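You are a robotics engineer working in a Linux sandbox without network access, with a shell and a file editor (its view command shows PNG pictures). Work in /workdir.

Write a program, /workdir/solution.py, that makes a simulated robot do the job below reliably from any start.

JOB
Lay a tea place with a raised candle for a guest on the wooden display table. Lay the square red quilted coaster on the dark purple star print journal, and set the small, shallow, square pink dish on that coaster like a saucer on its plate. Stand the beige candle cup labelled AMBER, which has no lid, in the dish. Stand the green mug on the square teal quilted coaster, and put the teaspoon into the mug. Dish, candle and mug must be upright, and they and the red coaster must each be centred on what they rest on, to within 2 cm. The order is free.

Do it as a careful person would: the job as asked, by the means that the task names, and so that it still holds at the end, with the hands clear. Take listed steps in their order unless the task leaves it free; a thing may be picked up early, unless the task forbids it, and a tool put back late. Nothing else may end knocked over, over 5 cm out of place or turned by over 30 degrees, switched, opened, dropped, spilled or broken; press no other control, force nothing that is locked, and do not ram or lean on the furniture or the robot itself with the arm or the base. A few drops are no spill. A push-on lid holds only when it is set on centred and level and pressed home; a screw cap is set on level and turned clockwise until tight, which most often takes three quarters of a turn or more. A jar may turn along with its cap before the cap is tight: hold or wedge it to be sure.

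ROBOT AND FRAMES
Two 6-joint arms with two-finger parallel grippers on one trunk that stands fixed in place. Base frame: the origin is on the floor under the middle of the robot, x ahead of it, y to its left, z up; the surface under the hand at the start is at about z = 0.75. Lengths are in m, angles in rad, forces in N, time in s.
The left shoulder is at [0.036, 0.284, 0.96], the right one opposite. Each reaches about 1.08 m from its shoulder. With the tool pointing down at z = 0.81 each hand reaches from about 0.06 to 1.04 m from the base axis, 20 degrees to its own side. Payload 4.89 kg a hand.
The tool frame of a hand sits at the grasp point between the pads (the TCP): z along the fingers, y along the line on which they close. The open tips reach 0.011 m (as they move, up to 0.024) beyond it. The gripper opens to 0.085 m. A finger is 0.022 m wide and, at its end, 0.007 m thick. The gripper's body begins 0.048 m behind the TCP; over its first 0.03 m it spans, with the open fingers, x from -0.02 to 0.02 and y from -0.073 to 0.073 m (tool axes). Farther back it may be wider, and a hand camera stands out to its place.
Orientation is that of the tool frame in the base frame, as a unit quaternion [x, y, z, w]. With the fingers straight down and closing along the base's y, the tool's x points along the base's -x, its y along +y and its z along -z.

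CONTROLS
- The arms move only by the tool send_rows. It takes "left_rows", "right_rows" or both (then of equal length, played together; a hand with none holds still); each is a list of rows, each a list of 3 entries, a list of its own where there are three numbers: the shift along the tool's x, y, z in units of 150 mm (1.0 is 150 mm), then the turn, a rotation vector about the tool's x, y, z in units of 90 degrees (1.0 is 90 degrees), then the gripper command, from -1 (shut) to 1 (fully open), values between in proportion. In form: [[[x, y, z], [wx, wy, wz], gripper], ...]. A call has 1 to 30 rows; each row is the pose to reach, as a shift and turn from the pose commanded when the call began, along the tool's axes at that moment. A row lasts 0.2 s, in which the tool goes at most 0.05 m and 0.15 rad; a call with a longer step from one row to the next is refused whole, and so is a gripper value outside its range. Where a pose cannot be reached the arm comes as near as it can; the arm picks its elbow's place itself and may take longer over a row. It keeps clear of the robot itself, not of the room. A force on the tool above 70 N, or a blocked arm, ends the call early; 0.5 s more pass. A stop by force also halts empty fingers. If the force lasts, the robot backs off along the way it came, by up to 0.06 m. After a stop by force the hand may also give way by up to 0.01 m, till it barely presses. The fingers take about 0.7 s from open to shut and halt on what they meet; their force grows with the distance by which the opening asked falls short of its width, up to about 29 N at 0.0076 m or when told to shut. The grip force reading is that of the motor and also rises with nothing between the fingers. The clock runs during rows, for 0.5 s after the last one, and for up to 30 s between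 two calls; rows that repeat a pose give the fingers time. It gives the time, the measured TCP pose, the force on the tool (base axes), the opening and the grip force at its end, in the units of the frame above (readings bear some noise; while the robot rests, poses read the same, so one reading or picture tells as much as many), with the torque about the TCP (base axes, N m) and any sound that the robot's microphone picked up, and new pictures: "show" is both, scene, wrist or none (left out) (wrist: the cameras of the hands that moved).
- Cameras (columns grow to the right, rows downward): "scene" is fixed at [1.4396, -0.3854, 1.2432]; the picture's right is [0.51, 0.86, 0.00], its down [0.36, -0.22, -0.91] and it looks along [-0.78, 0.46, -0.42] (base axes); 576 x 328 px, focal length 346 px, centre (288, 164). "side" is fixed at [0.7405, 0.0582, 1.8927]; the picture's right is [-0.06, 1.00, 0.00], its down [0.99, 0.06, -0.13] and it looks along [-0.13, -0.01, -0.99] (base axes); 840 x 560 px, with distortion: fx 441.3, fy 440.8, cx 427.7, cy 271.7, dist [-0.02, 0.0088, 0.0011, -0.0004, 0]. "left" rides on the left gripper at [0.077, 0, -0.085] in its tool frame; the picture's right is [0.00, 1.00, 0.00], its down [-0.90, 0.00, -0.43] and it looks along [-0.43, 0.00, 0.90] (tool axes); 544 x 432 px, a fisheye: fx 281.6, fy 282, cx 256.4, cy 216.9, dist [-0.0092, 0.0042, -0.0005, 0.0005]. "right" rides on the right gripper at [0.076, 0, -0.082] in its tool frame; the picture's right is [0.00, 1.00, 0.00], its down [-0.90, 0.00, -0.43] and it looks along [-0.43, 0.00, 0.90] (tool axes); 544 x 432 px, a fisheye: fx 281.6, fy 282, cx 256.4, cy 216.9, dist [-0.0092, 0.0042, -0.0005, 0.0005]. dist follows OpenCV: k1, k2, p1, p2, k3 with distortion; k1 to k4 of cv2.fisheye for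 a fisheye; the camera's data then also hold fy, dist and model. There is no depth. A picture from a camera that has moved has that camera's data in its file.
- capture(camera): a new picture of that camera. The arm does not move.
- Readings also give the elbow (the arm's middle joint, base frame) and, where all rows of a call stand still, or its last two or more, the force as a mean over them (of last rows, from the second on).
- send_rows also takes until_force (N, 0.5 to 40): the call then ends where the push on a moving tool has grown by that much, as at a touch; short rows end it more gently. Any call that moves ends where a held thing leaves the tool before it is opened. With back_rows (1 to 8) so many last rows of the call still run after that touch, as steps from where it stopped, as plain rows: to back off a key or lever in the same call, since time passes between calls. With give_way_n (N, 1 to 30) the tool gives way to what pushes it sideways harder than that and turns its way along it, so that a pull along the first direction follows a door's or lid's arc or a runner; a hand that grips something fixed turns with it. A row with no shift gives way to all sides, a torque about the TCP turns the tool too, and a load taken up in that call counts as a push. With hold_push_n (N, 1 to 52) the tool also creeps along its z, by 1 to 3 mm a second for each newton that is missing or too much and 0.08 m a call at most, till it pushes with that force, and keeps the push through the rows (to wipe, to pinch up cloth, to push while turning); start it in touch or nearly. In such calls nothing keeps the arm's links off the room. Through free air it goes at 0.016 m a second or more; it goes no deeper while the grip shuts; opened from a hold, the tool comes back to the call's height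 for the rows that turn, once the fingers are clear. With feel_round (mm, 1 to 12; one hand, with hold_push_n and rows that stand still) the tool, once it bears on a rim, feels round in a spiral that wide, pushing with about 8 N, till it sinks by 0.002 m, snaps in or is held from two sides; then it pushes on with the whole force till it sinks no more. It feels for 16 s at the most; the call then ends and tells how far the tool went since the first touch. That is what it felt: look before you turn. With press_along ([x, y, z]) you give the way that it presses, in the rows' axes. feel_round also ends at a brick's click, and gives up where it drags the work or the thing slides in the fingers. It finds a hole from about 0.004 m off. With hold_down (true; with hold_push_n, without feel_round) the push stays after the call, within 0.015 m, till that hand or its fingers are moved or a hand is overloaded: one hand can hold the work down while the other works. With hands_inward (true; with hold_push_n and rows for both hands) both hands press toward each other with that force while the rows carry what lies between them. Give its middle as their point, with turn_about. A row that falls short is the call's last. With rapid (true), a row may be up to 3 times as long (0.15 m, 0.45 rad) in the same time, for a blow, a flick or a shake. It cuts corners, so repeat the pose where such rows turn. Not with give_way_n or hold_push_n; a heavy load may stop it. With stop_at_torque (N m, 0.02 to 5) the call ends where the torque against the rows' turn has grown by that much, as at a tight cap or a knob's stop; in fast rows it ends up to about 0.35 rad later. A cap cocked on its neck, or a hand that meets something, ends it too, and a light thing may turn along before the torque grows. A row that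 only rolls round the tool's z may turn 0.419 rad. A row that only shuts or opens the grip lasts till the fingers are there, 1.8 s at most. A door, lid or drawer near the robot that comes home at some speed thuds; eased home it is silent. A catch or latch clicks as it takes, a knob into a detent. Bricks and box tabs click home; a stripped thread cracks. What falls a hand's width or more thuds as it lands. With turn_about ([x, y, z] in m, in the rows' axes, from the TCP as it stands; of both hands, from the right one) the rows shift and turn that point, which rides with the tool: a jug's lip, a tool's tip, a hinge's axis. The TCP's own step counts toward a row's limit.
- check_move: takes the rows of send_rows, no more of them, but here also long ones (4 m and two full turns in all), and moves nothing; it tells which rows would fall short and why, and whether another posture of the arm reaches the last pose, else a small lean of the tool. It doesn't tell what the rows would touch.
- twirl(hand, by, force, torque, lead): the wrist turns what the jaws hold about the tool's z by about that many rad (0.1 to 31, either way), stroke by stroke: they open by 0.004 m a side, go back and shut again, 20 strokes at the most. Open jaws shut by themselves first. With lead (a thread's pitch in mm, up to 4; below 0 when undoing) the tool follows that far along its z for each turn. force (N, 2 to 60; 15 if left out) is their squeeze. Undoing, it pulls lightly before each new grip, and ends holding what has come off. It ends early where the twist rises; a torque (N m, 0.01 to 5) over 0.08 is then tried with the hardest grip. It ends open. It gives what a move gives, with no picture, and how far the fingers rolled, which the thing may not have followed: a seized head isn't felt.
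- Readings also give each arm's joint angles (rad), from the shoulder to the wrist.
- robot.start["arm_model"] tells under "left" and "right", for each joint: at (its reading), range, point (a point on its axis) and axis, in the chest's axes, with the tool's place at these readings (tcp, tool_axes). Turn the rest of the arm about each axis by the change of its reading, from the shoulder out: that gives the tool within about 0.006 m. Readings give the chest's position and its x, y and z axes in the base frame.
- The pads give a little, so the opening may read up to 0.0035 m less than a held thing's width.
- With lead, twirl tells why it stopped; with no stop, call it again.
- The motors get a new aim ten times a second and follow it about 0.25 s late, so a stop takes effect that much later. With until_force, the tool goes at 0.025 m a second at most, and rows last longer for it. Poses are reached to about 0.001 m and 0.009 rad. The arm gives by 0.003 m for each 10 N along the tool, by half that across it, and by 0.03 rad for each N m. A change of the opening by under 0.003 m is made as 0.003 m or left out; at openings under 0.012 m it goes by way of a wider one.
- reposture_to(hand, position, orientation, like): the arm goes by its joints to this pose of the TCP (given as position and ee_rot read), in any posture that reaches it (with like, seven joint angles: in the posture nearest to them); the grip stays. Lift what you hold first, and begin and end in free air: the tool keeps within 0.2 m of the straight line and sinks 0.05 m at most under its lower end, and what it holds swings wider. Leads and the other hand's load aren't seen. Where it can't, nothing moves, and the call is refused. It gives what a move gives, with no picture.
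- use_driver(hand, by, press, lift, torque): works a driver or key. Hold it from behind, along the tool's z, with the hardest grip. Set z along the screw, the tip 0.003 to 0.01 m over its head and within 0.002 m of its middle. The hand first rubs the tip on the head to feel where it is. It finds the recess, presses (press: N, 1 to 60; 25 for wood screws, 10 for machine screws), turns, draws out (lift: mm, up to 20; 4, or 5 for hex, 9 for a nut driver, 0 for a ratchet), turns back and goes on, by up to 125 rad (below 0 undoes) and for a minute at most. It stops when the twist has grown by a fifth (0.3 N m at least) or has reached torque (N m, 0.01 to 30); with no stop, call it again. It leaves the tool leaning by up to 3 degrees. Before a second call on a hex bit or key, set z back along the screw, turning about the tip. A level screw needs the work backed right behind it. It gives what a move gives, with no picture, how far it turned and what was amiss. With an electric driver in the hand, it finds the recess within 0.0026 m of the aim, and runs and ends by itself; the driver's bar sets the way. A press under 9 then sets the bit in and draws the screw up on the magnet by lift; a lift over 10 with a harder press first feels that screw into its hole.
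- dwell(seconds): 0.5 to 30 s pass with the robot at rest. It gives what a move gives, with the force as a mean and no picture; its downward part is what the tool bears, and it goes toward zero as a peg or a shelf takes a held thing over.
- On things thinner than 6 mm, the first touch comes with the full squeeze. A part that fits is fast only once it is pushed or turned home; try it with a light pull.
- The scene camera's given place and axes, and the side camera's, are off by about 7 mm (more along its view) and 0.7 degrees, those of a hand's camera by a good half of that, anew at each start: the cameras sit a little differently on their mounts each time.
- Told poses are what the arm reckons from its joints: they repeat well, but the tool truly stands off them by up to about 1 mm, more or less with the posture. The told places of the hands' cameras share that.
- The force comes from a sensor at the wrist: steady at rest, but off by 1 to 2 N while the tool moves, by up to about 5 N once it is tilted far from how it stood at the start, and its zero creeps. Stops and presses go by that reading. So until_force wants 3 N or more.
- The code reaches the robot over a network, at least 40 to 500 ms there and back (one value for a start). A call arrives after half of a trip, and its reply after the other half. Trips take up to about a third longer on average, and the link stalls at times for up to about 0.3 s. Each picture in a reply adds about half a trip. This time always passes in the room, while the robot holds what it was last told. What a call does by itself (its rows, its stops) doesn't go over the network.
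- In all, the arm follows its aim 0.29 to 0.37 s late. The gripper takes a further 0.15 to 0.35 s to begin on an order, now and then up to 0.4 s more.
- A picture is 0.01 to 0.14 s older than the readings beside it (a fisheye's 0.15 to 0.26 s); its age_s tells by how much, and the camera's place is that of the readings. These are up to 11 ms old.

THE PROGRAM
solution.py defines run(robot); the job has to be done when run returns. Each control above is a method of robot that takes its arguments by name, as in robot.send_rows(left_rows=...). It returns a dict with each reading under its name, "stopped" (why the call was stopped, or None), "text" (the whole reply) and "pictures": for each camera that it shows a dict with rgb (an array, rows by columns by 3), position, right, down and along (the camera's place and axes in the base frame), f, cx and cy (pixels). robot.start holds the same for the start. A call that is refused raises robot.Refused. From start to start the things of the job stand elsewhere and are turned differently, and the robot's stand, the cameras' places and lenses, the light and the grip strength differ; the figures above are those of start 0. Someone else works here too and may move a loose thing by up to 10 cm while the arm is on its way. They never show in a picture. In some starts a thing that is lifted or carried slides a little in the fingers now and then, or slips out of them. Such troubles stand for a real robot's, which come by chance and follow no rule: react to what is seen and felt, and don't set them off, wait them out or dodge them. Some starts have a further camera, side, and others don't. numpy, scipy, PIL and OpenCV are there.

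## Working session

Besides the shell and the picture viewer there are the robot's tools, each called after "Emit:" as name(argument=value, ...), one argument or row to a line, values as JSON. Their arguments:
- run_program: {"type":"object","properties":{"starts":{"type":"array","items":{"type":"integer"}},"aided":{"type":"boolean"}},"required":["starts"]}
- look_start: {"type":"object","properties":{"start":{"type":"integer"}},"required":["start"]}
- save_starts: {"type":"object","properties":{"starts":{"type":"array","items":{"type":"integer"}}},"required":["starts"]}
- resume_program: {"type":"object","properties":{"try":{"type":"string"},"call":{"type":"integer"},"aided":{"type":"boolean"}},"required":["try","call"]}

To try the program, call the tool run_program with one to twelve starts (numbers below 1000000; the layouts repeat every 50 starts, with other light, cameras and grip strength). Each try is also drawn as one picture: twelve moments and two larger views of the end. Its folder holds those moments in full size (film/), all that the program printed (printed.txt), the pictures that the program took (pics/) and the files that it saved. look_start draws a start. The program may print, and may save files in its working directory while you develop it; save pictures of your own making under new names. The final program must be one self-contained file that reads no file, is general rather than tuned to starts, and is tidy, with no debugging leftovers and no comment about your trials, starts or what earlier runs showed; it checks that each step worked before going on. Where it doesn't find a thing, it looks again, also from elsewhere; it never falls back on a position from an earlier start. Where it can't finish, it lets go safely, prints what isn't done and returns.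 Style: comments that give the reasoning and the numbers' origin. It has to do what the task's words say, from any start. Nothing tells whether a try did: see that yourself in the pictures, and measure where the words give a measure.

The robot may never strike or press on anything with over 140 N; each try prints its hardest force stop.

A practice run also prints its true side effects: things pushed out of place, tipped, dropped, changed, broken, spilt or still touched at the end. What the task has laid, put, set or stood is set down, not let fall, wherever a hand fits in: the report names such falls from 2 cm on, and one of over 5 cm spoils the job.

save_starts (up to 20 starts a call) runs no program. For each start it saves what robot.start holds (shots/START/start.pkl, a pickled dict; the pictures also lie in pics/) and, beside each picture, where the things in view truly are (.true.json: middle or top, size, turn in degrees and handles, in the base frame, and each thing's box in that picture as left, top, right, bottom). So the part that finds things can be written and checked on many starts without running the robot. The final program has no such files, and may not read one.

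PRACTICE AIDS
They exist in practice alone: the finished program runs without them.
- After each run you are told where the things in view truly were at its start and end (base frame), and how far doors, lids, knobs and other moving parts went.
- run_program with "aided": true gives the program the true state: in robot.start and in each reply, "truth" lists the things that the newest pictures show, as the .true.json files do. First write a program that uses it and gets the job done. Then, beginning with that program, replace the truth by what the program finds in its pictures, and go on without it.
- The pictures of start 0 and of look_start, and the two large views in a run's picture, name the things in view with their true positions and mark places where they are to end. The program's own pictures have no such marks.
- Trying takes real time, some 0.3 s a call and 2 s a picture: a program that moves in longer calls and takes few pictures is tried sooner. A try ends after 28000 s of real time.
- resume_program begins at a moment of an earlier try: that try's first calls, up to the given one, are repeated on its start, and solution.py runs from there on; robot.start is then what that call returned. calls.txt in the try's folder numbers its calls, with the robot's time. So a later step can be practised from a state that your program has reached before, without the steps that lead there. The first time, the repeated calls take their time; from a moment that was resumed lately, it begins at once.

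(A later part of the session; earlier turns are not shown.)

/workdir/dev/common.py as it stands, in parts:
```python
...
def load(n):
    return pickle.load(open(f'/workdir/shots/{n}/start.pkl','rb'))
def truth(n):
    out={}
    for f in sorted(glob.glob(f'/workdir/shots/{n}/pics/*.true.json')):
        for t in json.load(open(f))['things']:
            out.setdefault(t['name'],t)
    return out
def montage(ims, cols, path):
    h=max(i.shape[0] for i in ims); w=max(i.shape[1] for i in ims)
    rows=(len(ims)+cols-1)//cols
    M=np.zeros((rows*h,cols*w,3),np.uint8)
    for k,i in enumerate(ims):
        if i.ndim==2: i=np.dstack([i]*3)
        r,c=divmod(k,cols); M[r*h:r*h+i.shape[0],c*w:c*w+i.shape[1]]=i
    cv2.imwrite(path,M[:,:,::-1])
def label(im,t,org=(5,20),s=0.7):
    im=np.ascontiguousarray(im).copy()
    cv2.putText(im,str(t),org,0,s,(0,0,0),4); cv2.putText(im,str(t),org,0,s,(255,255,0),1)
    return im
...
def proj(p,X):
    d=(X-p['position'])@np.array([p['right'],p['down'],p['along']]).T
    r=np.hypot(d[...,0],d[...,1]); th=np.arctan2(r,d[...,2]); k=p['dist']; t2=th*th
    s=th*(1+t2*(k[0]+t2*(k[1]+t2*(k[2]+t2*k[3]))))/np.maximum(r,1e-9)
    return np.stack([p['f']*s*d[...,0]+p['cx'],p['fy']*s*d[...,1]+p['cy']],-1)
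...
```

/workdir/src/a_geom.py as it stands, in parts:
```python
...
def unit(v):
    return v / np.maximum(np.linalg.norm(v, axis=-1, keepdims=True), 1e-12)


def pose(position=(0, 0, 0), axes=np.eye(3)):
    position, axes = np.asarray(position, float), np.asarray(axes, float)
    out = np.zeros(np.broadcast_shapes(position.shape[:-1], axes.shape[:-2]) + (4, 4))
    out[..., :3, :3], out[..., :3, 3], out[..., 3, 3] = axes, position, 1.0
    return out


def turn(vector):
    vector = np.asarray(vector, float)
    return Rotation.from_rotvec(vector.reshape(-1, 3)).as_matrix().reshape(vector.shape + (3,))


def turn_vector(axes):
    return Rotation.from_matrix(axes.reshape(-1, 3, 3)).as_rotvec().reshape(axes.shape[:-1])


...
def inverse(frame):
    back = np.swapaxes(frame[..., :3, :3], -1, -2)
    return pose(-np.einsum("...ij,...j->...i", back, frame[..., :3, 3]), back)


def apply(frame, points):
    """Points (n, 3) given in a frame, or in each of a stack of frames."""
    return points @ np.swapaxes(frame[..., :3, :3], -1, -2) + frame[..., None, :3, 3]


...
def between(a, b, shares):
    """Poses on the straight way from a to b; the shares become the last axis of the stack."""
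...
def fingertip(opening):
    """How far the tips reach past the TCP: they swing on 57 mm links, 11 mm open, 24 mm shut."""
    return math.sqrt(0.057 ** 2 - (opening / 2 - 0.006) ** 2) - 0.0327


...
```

View /workdir/view/a.png

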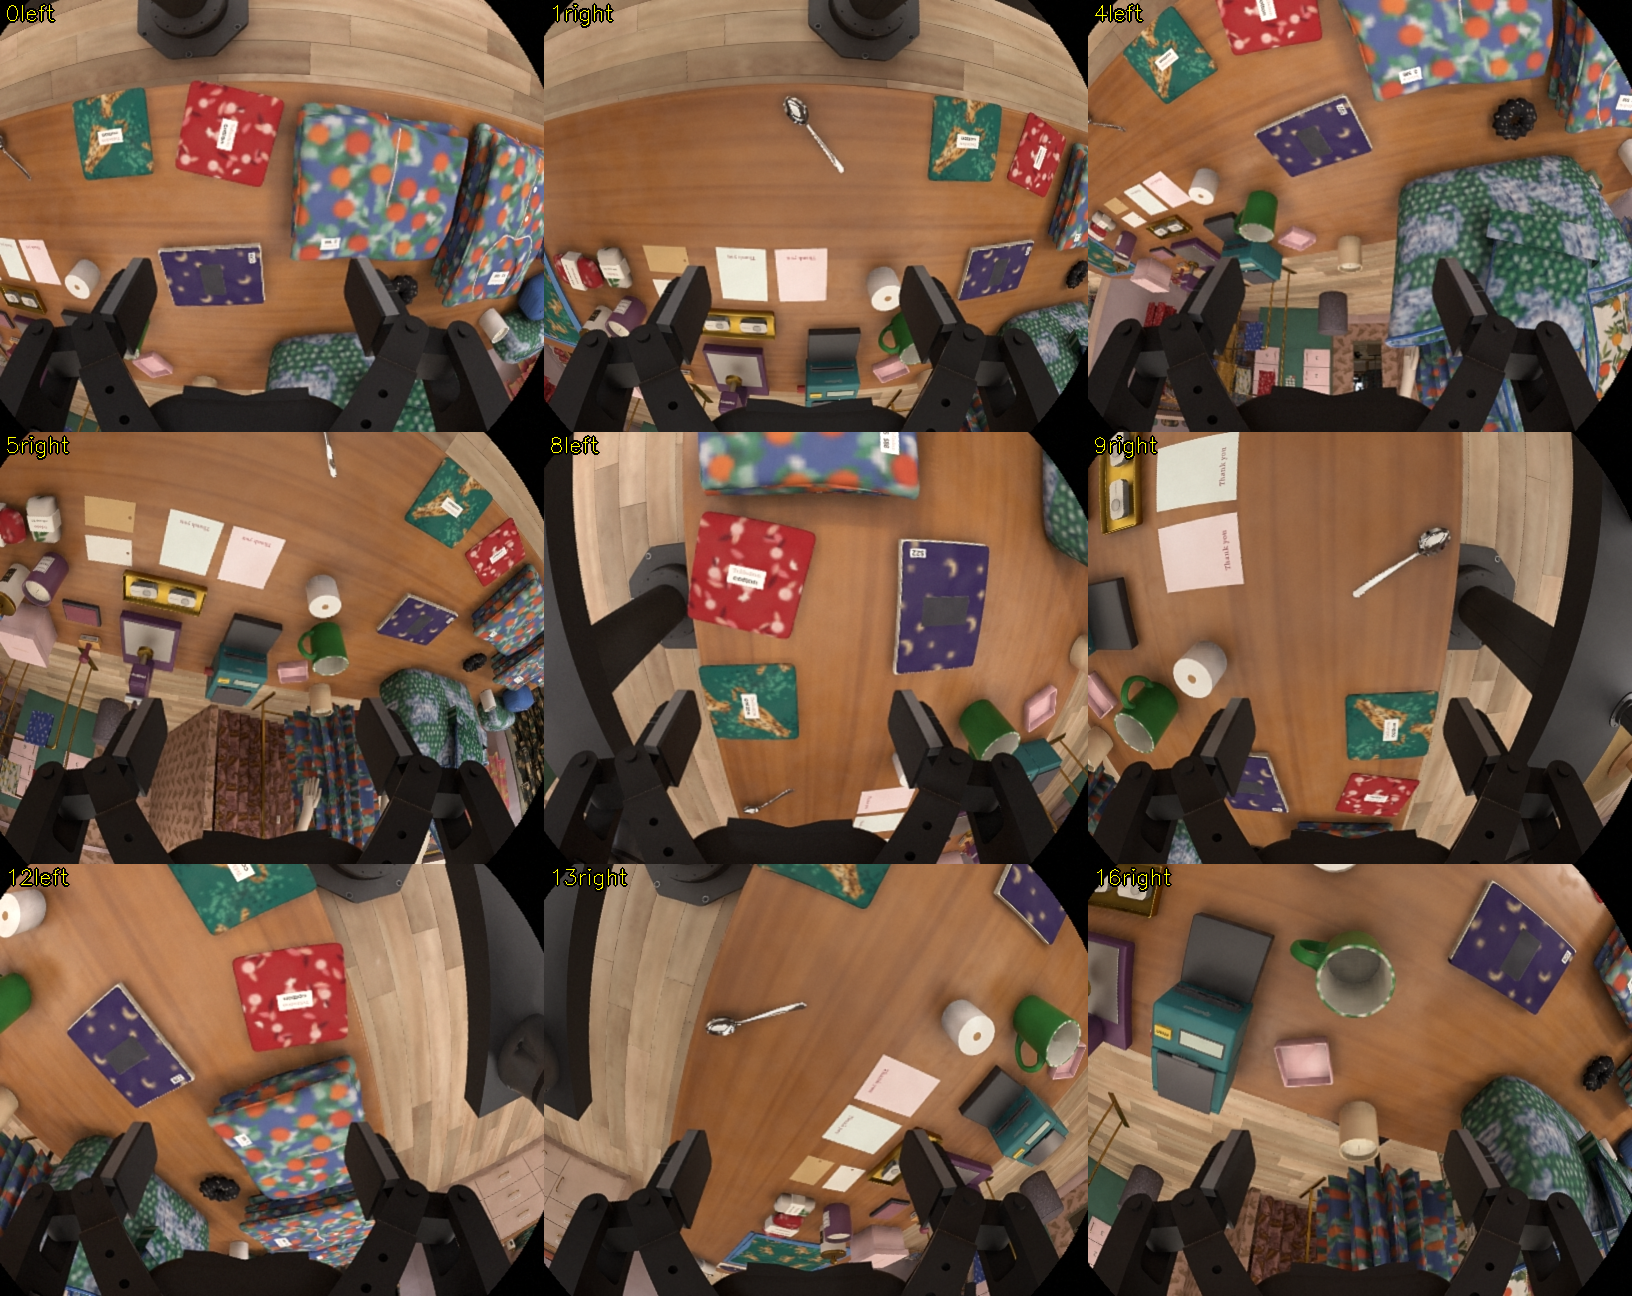

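```bash
cd /workdir; cat > src/b_view.py <<'E'


# ---------------------------------------------------------------- pictures

class View:
    """One picture of a hand's fisheye camera."""

    def __init__(self, hand, picture, tool, opening, mounts):
        self.hand, self.tool, self.mounts = hand, tool, mounts
        self.rgb = cv2.GaussianBlur(np.asarray(picture["rgb"], np.float32), (0, 0), 0.6)
        axes = np.stack([picture["right"], picture["down"], picture["along"]], -1)
        self.told = pose(picture["position"], Rotation.from_matrix(axes).as_matrix())
        self.focal = np.array([picture["f"], picture["fy"]])
        self.centre = np.array([picture["cx"], picture["cy"]])
        self.bend = np.append(np.asarray(picture["dist"])[::-1], 1.0)
        self.valid = self._unhidden(opening)

    @property
    def frame(self):
        """The camera's pose, with the error of its mount taken out."""
        return self.told @ self.mounts[self.hand]

    def pixels(self, local):
        side = np.maximum(np.hypot(local[..., 0], local[..., 1]), 1e-9)
        angle = np.arctan2(side, local[..., 2])
        return self.centre + self.focal * local[..., :2] * (angle * np.polyval(self.bend, angle ** 2) / side)[..., None]

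    def project(self, points):
        frame = self.frame
        return self.pixels((points - frame[:3, 3]) @ frame[:3, :3])

    def local_rays(self, pixels):
        flat = (pixels - self.centre) / self.focal
        bent = np.linalg.norm(flat, axis=-1, keepdims=True)
        angle = bent
        for _ in range(4):
            angle = bent / np.polyval(self.bend, angle ** 2)
        return np.concatenate([unit(flat) * np.sin(angle), np.cos(angle)], -1)

    def _unhidden(self, opening):
        """Pixels that show the room: inside the lens's circle, and not on the hand itself."""
        rows, columns = self.rgb.shape[:2]
        mask = np.zeros((rows, columns), np.uint8)
        cv2.circle(mask, tuple(int(c) for c in self.centre), int(1.04 * self.focal[0]), 1, -1)
        to_camera = inverse(self.frame) @ self.tool
        tip, half = fingertip(opening), opening / 2
        for side in (-1, 1):
            # Boxes (half width in x, y from and to, z) whose hulls cover a finger and its links.
            end, root = (0.012, half - 0.001, half + 0.015, tip + 0.002), (0.014, half - 0.002, half + 0.02, tip - 0.038)
            knuckle, palm = (0.02, half - 0.004, half + 0.032, tip - 0.04), (0.02, 0.0, 0.072, -0.08)
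            body, back = (0.032, -0.01, 0.025, -0.052), (0.04, -0.01, 0.04, -0.09)
            for part in ((end, root), (knuckle, palm), (body, back)):
                corners = np.array([(x, side * y, z) for w, y0, y1, z in part for x in (-w, w) for y in (y0, y1)])
                spread = between(pose(corners[:, None]), pose(corners), (0.25, 0.5, 1.0))[..., :3, 3].reshape(-1, 3)
                outline = cv2.convexHull(np.int32(self.pixels(apply(to_camera, spread))))
                cv2.fillConvexPoly(mask, outline, 0)
        return cv2.erode(mask, np.ones((7, 7), np.uint8), borderValue=0)

    def sample(self, pixels, image=None):
        """The image (by default the colours) at pixels (a, b, 2), and where that is valid."""
        pixels = np.ascontiguousarray(pixels, np.float32)
        values = cv2.remap(self.rgb if image is None else image, pixels, None, cv2.INTER_LINEAR)
        return values, cv2.remap(self.valid, pixels, None, cv2.INTER_NEAREST) > 0

    def from_above(self, patch, height, image=None):
        """The picture laid out flat on a level patch."""
        return self.sample(self.project(patch.points(height)), image)


class Patch:
    """A level grid of square cells: rows run along x, columns along y."""

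    def __init__(self, low, high, cell):
        self.low, self.cell = np.asarray(low, float)[:2], cell
        self.shape = tuple(np.round((np.asarray(high)[:2] - self.low) / cell).astype(int) + 1)

    def points(self, height):
        rows, columns = np.indices(self.shape, np.float32)
        return np.stack([self.low[0] + rows * self.cell, self.low[1] + columns * self.cell,
                         np.full(self.shape, height, np.float32)], -1)

    def place(self, index):
        return self.low + np.asarray(index) * self.cell


# All that the hands can reach of the table, with a margin.
AREA_LOW, AREA_HIGH = (0.15, -0.7), (1.25, 0.7)


def grey(rgb):
    return np.uint8(np.clip(rgb @ np.float32([0.4, 0.4, 0.2]), 0, 255))


def calibrate(views, mounts):
    """Find how the two hand cameras truly sit on their mounts, and store that in mounts.

    They are told to about 4 mm and 0.4 degrees, but the candle has only 2 mm of play in the dish.
    The arms' poses are good, so the mounts are shifted and turned until the rays to each spot
    that was seen twice meet. Returns how many such pairs agree.
    """
    patch = Patch((0.2, -0.55), (1.1, 0.6), 0.00125)
    sift = cv2.SIFT_create(nfeatures=700, contrastThreshold=0.02)
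    seen = []
    for view in views:
        # Laid flat on the table, the pictures look alike from every side.
        flat, valid = view.from_above(patch, TABLE_Z + 0.008)
        near = np.linalg.norm(patch.points(TABLE_Z) - view.frame[:3, 3], axis=-1) < 0.65
        keys, looks = sift.detectAndCompute(grey(flat), cv2.erode(np.uint8(valid & near), np.ones((11, 11))))
        if len(keys) < 5:
            continue
        # SIFT's doubled first octave sets its points off by a quarter of a pixel.
        spots = patch.place(np.array([k.pt[::-1] for k in keys]) - 0.25)
        spots = np.column_stack([spots, np.full(len(spots), TABLE_Z + 0.008)])
        seen.append((view, unit((spots - view.frame[:3, 3]) @ view.frame[:3, :3]), looks, spots))
    pairs = []
    for (i, a), (j, b) in itertools.combinations(enumerate(seen), 2):
        for best, second in cv2.BFMatcher().knnMatch(a[2], b[2], k=2):
            m, n = best.queryIdx, best.trainIdx
            if best.distance < 0.7 * second.distance and np.linalg.norm(a[3][m] - b[3][n]) < 0.06:
                pairs.append((i, j, *a[1][m], *b[1][n]))
    if len(pairs) < 50:
        return 0
    pairs = np.array(pairs)
    first, second = pairs[:, 0].astype(int), pairs[:, 1].astype(int)
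    told = np.array([s[0].told for s in seen])
    which = np.array([HANDS.index(s[0].hand) for s in seen])
    scale = np.tile([0.004] * 3 + [0.007] * 3, 2)

    def corrections(guess):
        guess = (guess * scale).reshape(2, 6)
        return pose(guess[:, :3], turn(guess[:, 3:]))

    def gaps(guess):
        frames = told @ corrections(guess)[which]
        a = np.einsum("nij,nj->ni", frames[first, :3, :3], pairs[:, 2:5])
        b = np.einsum("nij,nj->ni", frames[second, :3, :3], pairs[:, 5:8])
        return (unit(np.cross(a, b)) * (frames[second, :3, 3] - frames[first, :3, 3])).sum(-1)

    # Close neighbours match in great numbers but tell little, so every pair of views counts alike.
    _, group, counts = np.unique(pairs[:, :2], axis=0, return_inverse=True, return_counts=True)
    weight = np.sqrt(np.minimum(1.0, 15.0 / counts[group.ravel()]))
    guess = np.zeros(12)
    for noise in (0.004, 0.0015, 0.0007):
        def misfit(g, noise=noise):
            gap = gaps(g) / noise
            return np.concatenate([weight * np.sign(gap) * np.sqrt(np.log1p(gap ** 2)), g])
        guess = optimize.least_squares(misfit, guess).x
    mounts.update(zip(HANDS, corrections(guess)))
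    return int((np.abs(gaps(guess)) < 0.001).sum())


def stereo_points(a, b):
    """Points on the surfaces that two views from side by side both show."""
    line = b.frame[:3, 3] - a.frame[:3, 3]
    x = unit(line)
    y = unit(np.cross(a.frame[:3, 2], x))
    z = np.cross(x, y)
    # Each row is one plane through both cameras, each column an angle within it, so a spot
    # keeps its row. The angular pitch is that of the fisheye's own pixels.
    pitch, reach = 1 / 280.0, 96
    swing, nod = np.meshgrid(np.arange(-300 - reach, 300) * pitch, np.arange(-220, 200) * pitch)
    rays = np.sin(swing)[..., None] * x + np.cos(swing)[..., None] * (
        np.sin(nod)[..., None] * y + np.cos(nod)[..., None] * z)
    (first, valid), (second, valid2) = [v.sample(v.pixels(rays @ v.frame[:3, :3])) for v in (a, b)]
    matcher = cv2.StereoSGBM_create(0, reach, 5, P1=500, P2=3000, disp12MaxDiff=1, preFilterCap=31,
                                    uniquenessRatio=12, speckleWindowSize=150, speckleRange=1,
                                    mode=cv2.STEREO_SGBM_MODE_HH)
    shift = matcher.compute(np.uint8(first), np.uint8(second)) / 16.0
    rows, columns = np.nonzero(valid & (shift > 8))
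    shift = shift[rows, columns]
    good = valid2[rows, np.clip(np.round(columns - shift).astype(int), 0, None)]
    rows, columns, apart = rows[good], columns[good], shift[good] * pitch
    distance = np.linalg.norm(line) * np.cos(swing[rows, columns] - apart) / np.sin(apart)
    return a.frame[:3, 3] + rays[rows, columns] * distance[:, None]
E
cat > dev/build.py <<'E'
import glob
src=''.join(open(f).read() for f in sorted(glob.glob('/workdir/src/*.py')))
open('/workdir/dev/sol.py','w').write(src)
E
cat >> dev/common.py <<'E'
def survey(path):
    import sol
    s,out=pickle.load(open(path,'rb')); mounts={h:np.eye(4) for h in sol.HANDS}
    views=[sol.View(h,p,sol.pose(r[h+'_position'],sol.Rotation.from_quat(r[h+'_ee_rot']).as_matrix()),r[h+'_width'],mounts) for h,r,p in out]
    return s,views,mounts,out
E
cd dev; python3 build.py; python3 -c "
from common import *
from sol import *
import time
for n in (0,8,19,27):
    s,V,M,out=survey(f'../runs/006_start{n}/survey.pkl')
    for sub in (V,V[::4]+V[1::4],V[2::4]+V[3::4]):
        for h in HANDS: M[h]=np.eye(4)
        t=time.time(); k=calibrate(sub,M)
        print(n,k,'%.1fs'%(time.time()-t),*[(np.round(M[h][:3,3]*1000,1),np.round(turn_vector(M[h][:3,:3])*1000,1)) for h in HANDS])
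calibrate(V,M)
ims=[np.uint8(v.rgb*(0.6+0.4*v.valid[...,None])+60*(1-v.valid[...,None])) for v in V[:2]]
montage(ims,2,'../view/a.png')
P=Patch(AREA_LOW,AREA_HIGH,0.005); ims=[]
for i,j in [(0,2),(3,1),(4,6),(7,5),(8,10),(11,9),(12,14),(15,13),(17,16)]:
    t=time.time();X=stereo_points(V[i],V[j]); print(len(X),time.time()-t)
    I=np.round((X[:,:2]-P.low)/P.cell).astype(int); ok=(I>=0).all(1)&(I<P.shape).all(1)
    H=np.full(P.shape,0.);np.maximum.at(H,tuple(I[ok].T),X[ok,2])
    im=cv2.applyColorMap(np.uint8(np.sqrt(np.clip((H-0.74)/0.4,0,1))*255),cv2.COLORMAP_TURBO)[:,:,::-1].copy(); im[H==0]=0; ims.append(cv2.resize(im,None,fx=2,fy=2,interpolation=0))
montage(ims,3,'../view/b.png')
"
```

```text
0 7212 6.7s (array([3.6, 3.9, 2.1]), array([-5.2, -1.8,  7.3])) (array([  5.5,  -4.5, -12.6]), array([-4.8,  1.3,  6.3]))
0 1815 3.3s (array([3.7, 3.6, 2.1]), array([-5.6, -1.7,  6.8])) (array([  5.7,  -5.3, -12.7]), array([-6.1,  0.6,  6.6]))
0 1221 2.2s (array([3.3, 4.6, 2.6]), array([-3.4, -1.6,  7.4])) (array([  5.8,  -3.3, -12.2]), array([-2.1,  0.9,  6.5]))
8 8442 4.8s (array([ 3.6, -3.2, -5.2]), array([-4.6, 13.1, -1.1])) (array([-2. , -2.5, -5.4]), array([-0.8,  2.5,  1.5]))
8 2183 2.4s (array([ 3.5, -2.8, -5.3]), array([-4. , 13.2, -0.9])) (array([-2.3, -3. , -5.6]), array([-2. ,  2.9,  2.1]))
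8 1409 1.8s (array([ 3.9, -3.4, -4.6]), array([-4.8, 12.2, -1.4])) (array([-1.4, -1.5, -5.3]), array([1.2, 1.4, 0.9]))
19 3970 4.5s (array([ 5.9, -0.8, 11.3]), array([ 0.3,  4.5, -0.2])) (array([0.2, 3.2, 2.2]), array([-0.6,  1.6,  3.5]))
19 918 2.3s (array([ 6. , -1. , 11.2]), array([-0.1,  4.3, -0.5])) (array([0.2, 2.5, 2.1]), array([-1.7,  1.5,  3.9]))
19 587 1.9s (array([ 5.9, -0.7, 11.2]), array([0.4, 4.6, 0.8])) (array([-0. ,  3.1,  2.1]), array([-0.9,  1.8,  3.1]))
27 7152 5.2s (array([3.1, 3.5, 1.5]), array([-0.2,  3.8, -0.6])) (array([-1.8,  1. ,  2.4]), array([ 4.3, -0.3, -4.4]))
27 1832 2.9s (array([3.3, 3.3, 1.7]), array([-0.3,  3.2, -0. ])) (array([-1.5,  1.1,  1.9]), array([ 4. , -0.9, -4.3]))
27 1193 1.9s (array([3.1, 3.2, 0.6]), array([-1.4,  4.4, -0. ])) (array([-2.2, -0.1,  2.5]), array([ 2.6,  0.7, -4.5]))
142221 0.20898652076721191
118358 0.18944883346557617
138314 0.1982560157775879
129216 0.19260311126708984
136447 0.19459962844848633
135482 0.1930074691772461
135424 0.19549322128295898
129204 0.1972498893737793
120204 0.1927788257598877
```

View /workdir/view/a.png

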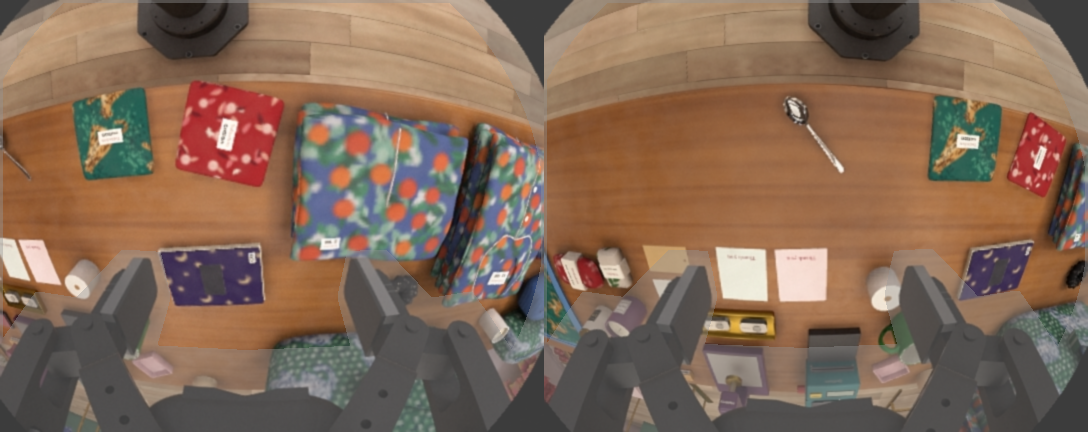

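View /workdir/view/b.png

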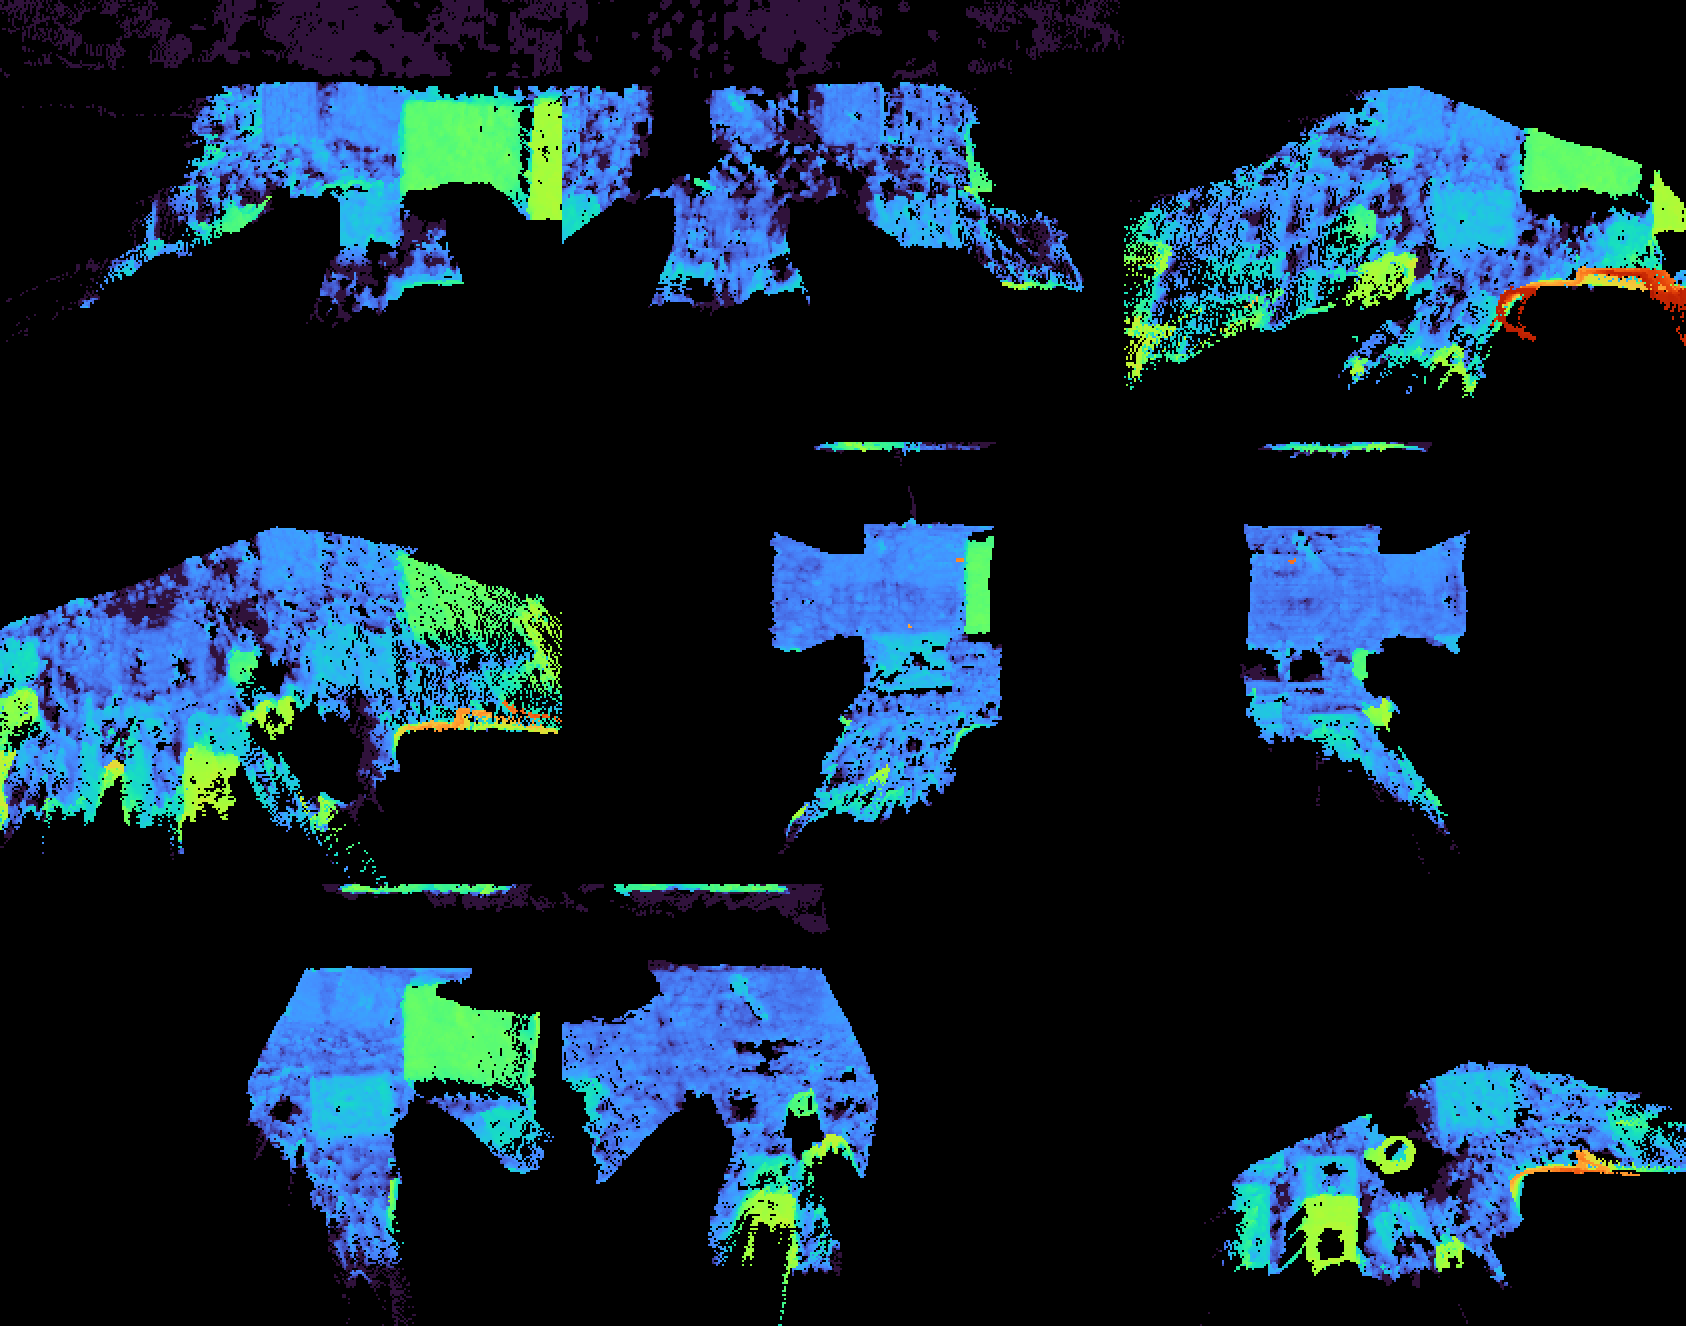

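```bash
cd /workdir/dev; cat >> common.py <<'E'
NAMES={'red':'quilted blossom print coaster','journal':'cloth-bound star print journal','dish':'pin dish','candle':'scented candle','mug':'mug','teal':'quilted tiger print coaster','spoon':'teaspoon'}
def start_views(n):
    import sol
    s=load(n); mounts={h:np.eye(4) for h in sol.HANDS}
    return [sol.View(h,s['pictures'][h],sol.pose(s[h+'_position'],sol.Rotation.from_quat(s[h+'_ee_rot']).as_matrix()),s[h+'_width'],mounts) for h in sol.HANDS]
E
python3 -c "
from common import *
from sol import *
P=Patch((0.45,-0.4),(0.9,0.3),0.005)
def wood(v):
    c,ok=v.from_above(P,0.75); c=c[ok]; L=np.log(c+1); m=(L[:,0]-L[:,1]>0.15)&(L[:,0]-L[:,1]<0.7)&(L[:,1]-L[:,2]>0.15)
    return np.median(c[m],0)
for n in (0,19):
    s,V,M,out=survey(f'../runs/006_start{n}/survey.pkl')
    for h in HANDS: print(n,h,[tuple(int(a) for a in wood(v)) for v in V if v.hand==h])
D={k:[] for k in ['wood','red','teal','journal','dish','candle','mug','card','roll']}
def f(c): L=np.log(c+8); return np.stack([L[...,0]-L[...,1],L[...,2]-L[...,1],L.mean(-1)],-1)
W=[]
for n in range(40):
    t=truth(n)
    for v in start_views(n):
        w=wood(v); W.append(f(w))
        for k,nm in list(NAMES.items())+[('roll','ticket roll')]:
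            if k=='spoon' or nm not in t: continue
            o=t[nm]; c=np.array(o['centre']); r=dict(red=.055,teal=.055,journal=.05,dish=.02,candle=.012,mug=.012,roll=.012)[k]
            if k=='mug': c=c+[0,0.018,-0.025]
            if k=='roll': c=c+[0,0,0.028]
            if k=='candle': c=c+[-0.03,0,0]
            if k=='mug': c=c+0.036*unit((v.frame[:3,3]-c)*[1,1,0])
            col,ok=v.from_above(Patch(c[:2]-r,c[:2]+r,r/8),c[2])
            if ok.mean()>0.8: D[k].append(np.median(f(col[ok])-f(w),0))
        if 'ticket roll' in t:
            c=np.array(t['ticket roll']['centre'])+[-0.01,-0.15,0]; col,ok=v.from_above(Patch(c[:2]-.03,c[:2]+.03,0.004),0.75)
            if ok.mean()>0.8: D['card'].append(np.median(f(col[ok])-f(w),0))
np.set_printoptions(precision=2,suppress=True)
print('wood abs',np.percentile(W,[0,10,50,90,100],axis=0).T)
for k,d in D.items():
    if d: print(k,len(d),*np.percentile(d,[2,15,50,85,98],axis=0).T)
ims=[label(cv2.resize(np.uint8(start_views(n)[n%2].rgb),None,fx=.5,fy=.5,interpolation=3),n,s=.5) for n in range(40)]
montage(ims,7,'../view/a.png')
"
```

```text
0 left [(163, 111, 69), (159, 108, 69), (164, 111, 68), (171, 115, 70), (155, 108, 68), (155, 107, 66), (182, 129, 87), (175, 123, 82)]
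0 right [(167, 114, 74), (163, 111, 71), (160, 106, 65), (160, 106, 64), (144, 97, 63), (150, 102, 66), (167, 115, 77), (158, 108, 71), (157, 106, 68), (148, 100, 64)]
19 left [(163, 109, 70), (153, 101, 62), (161, 107, 67), (145, 96, 59), (176, 120, 79), (170, 116, 76), (171, 116, 76), (155, 105, 67)]
19 right [(193, 127, 78), (203, 132, 78), (187, 120, 68), (200, 128, 72), (213, 142, 88), (196, 131, 80), (208, 137, 89), (188, 124, 79), (180, 118, 75), (188, 124, 79)]
wood abs [[ 0.34  0.36  0.38  0.42  0.45]
 [-0.49 -0.46 -0.41 -0.39 -0.35]
 [ 4.43  4.61  4.72  4.85  5.03]]
red 61 [0.53 0.61 0.65 0.67 0.68] [0.35 0.36 0.39 0.43 0.45] [-0.34 -0.27 -0.23 -0.18 -0.16]
teal 73 [-0.95 -0.94 -0.91 -0.88 -0.78] [0.21 0.22 0.24 0.27 0.3 ] [-0.3  -0.26 -0.21 -0.18 -0.14]
journal 79 [-0.21 -0.2  -0.18 -0.17 -0.15] [0.66 0.76 0.8  0.84 0.86] [-0.44 -0.4  -0.37 -0.34 -0.3 ]
dish 21 [-0.33 -0.23 -0.17 -0.12 -0.1 ] [0.33 0.33 0.35 0.37 0.4 ] [0.47 0.53 0.58 0.63 0.67]
candle 36 [-0.22 -0.21 -0.19 -0.09 -0.05] [0.01 0.08 0.16 0.19 0.21] [-0.55 -0.19  0.36  0.41  0.46]
mug 75 [-0.99 -0.93 -0.85 -0.63 -0.29] [-0.43 -0.4  -0.35 -0.29 -0.14] [-1.03 -0.92 -0.79 -0.59 -0.5 ]
card 65 [-0.4  -0.32 -0.27 -0.25 -0.24] [0.32 0.33 0.36 0.39 0.42] [0.56 0.65 0.7  0.74 0.77]
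roll 68 [-0.39 -0.37 -0.33 -0.32 -0.32] [0.3  0.31 0.34 0.38 0.41] [0.57 0.69 0.73 0.78 0.82]
```

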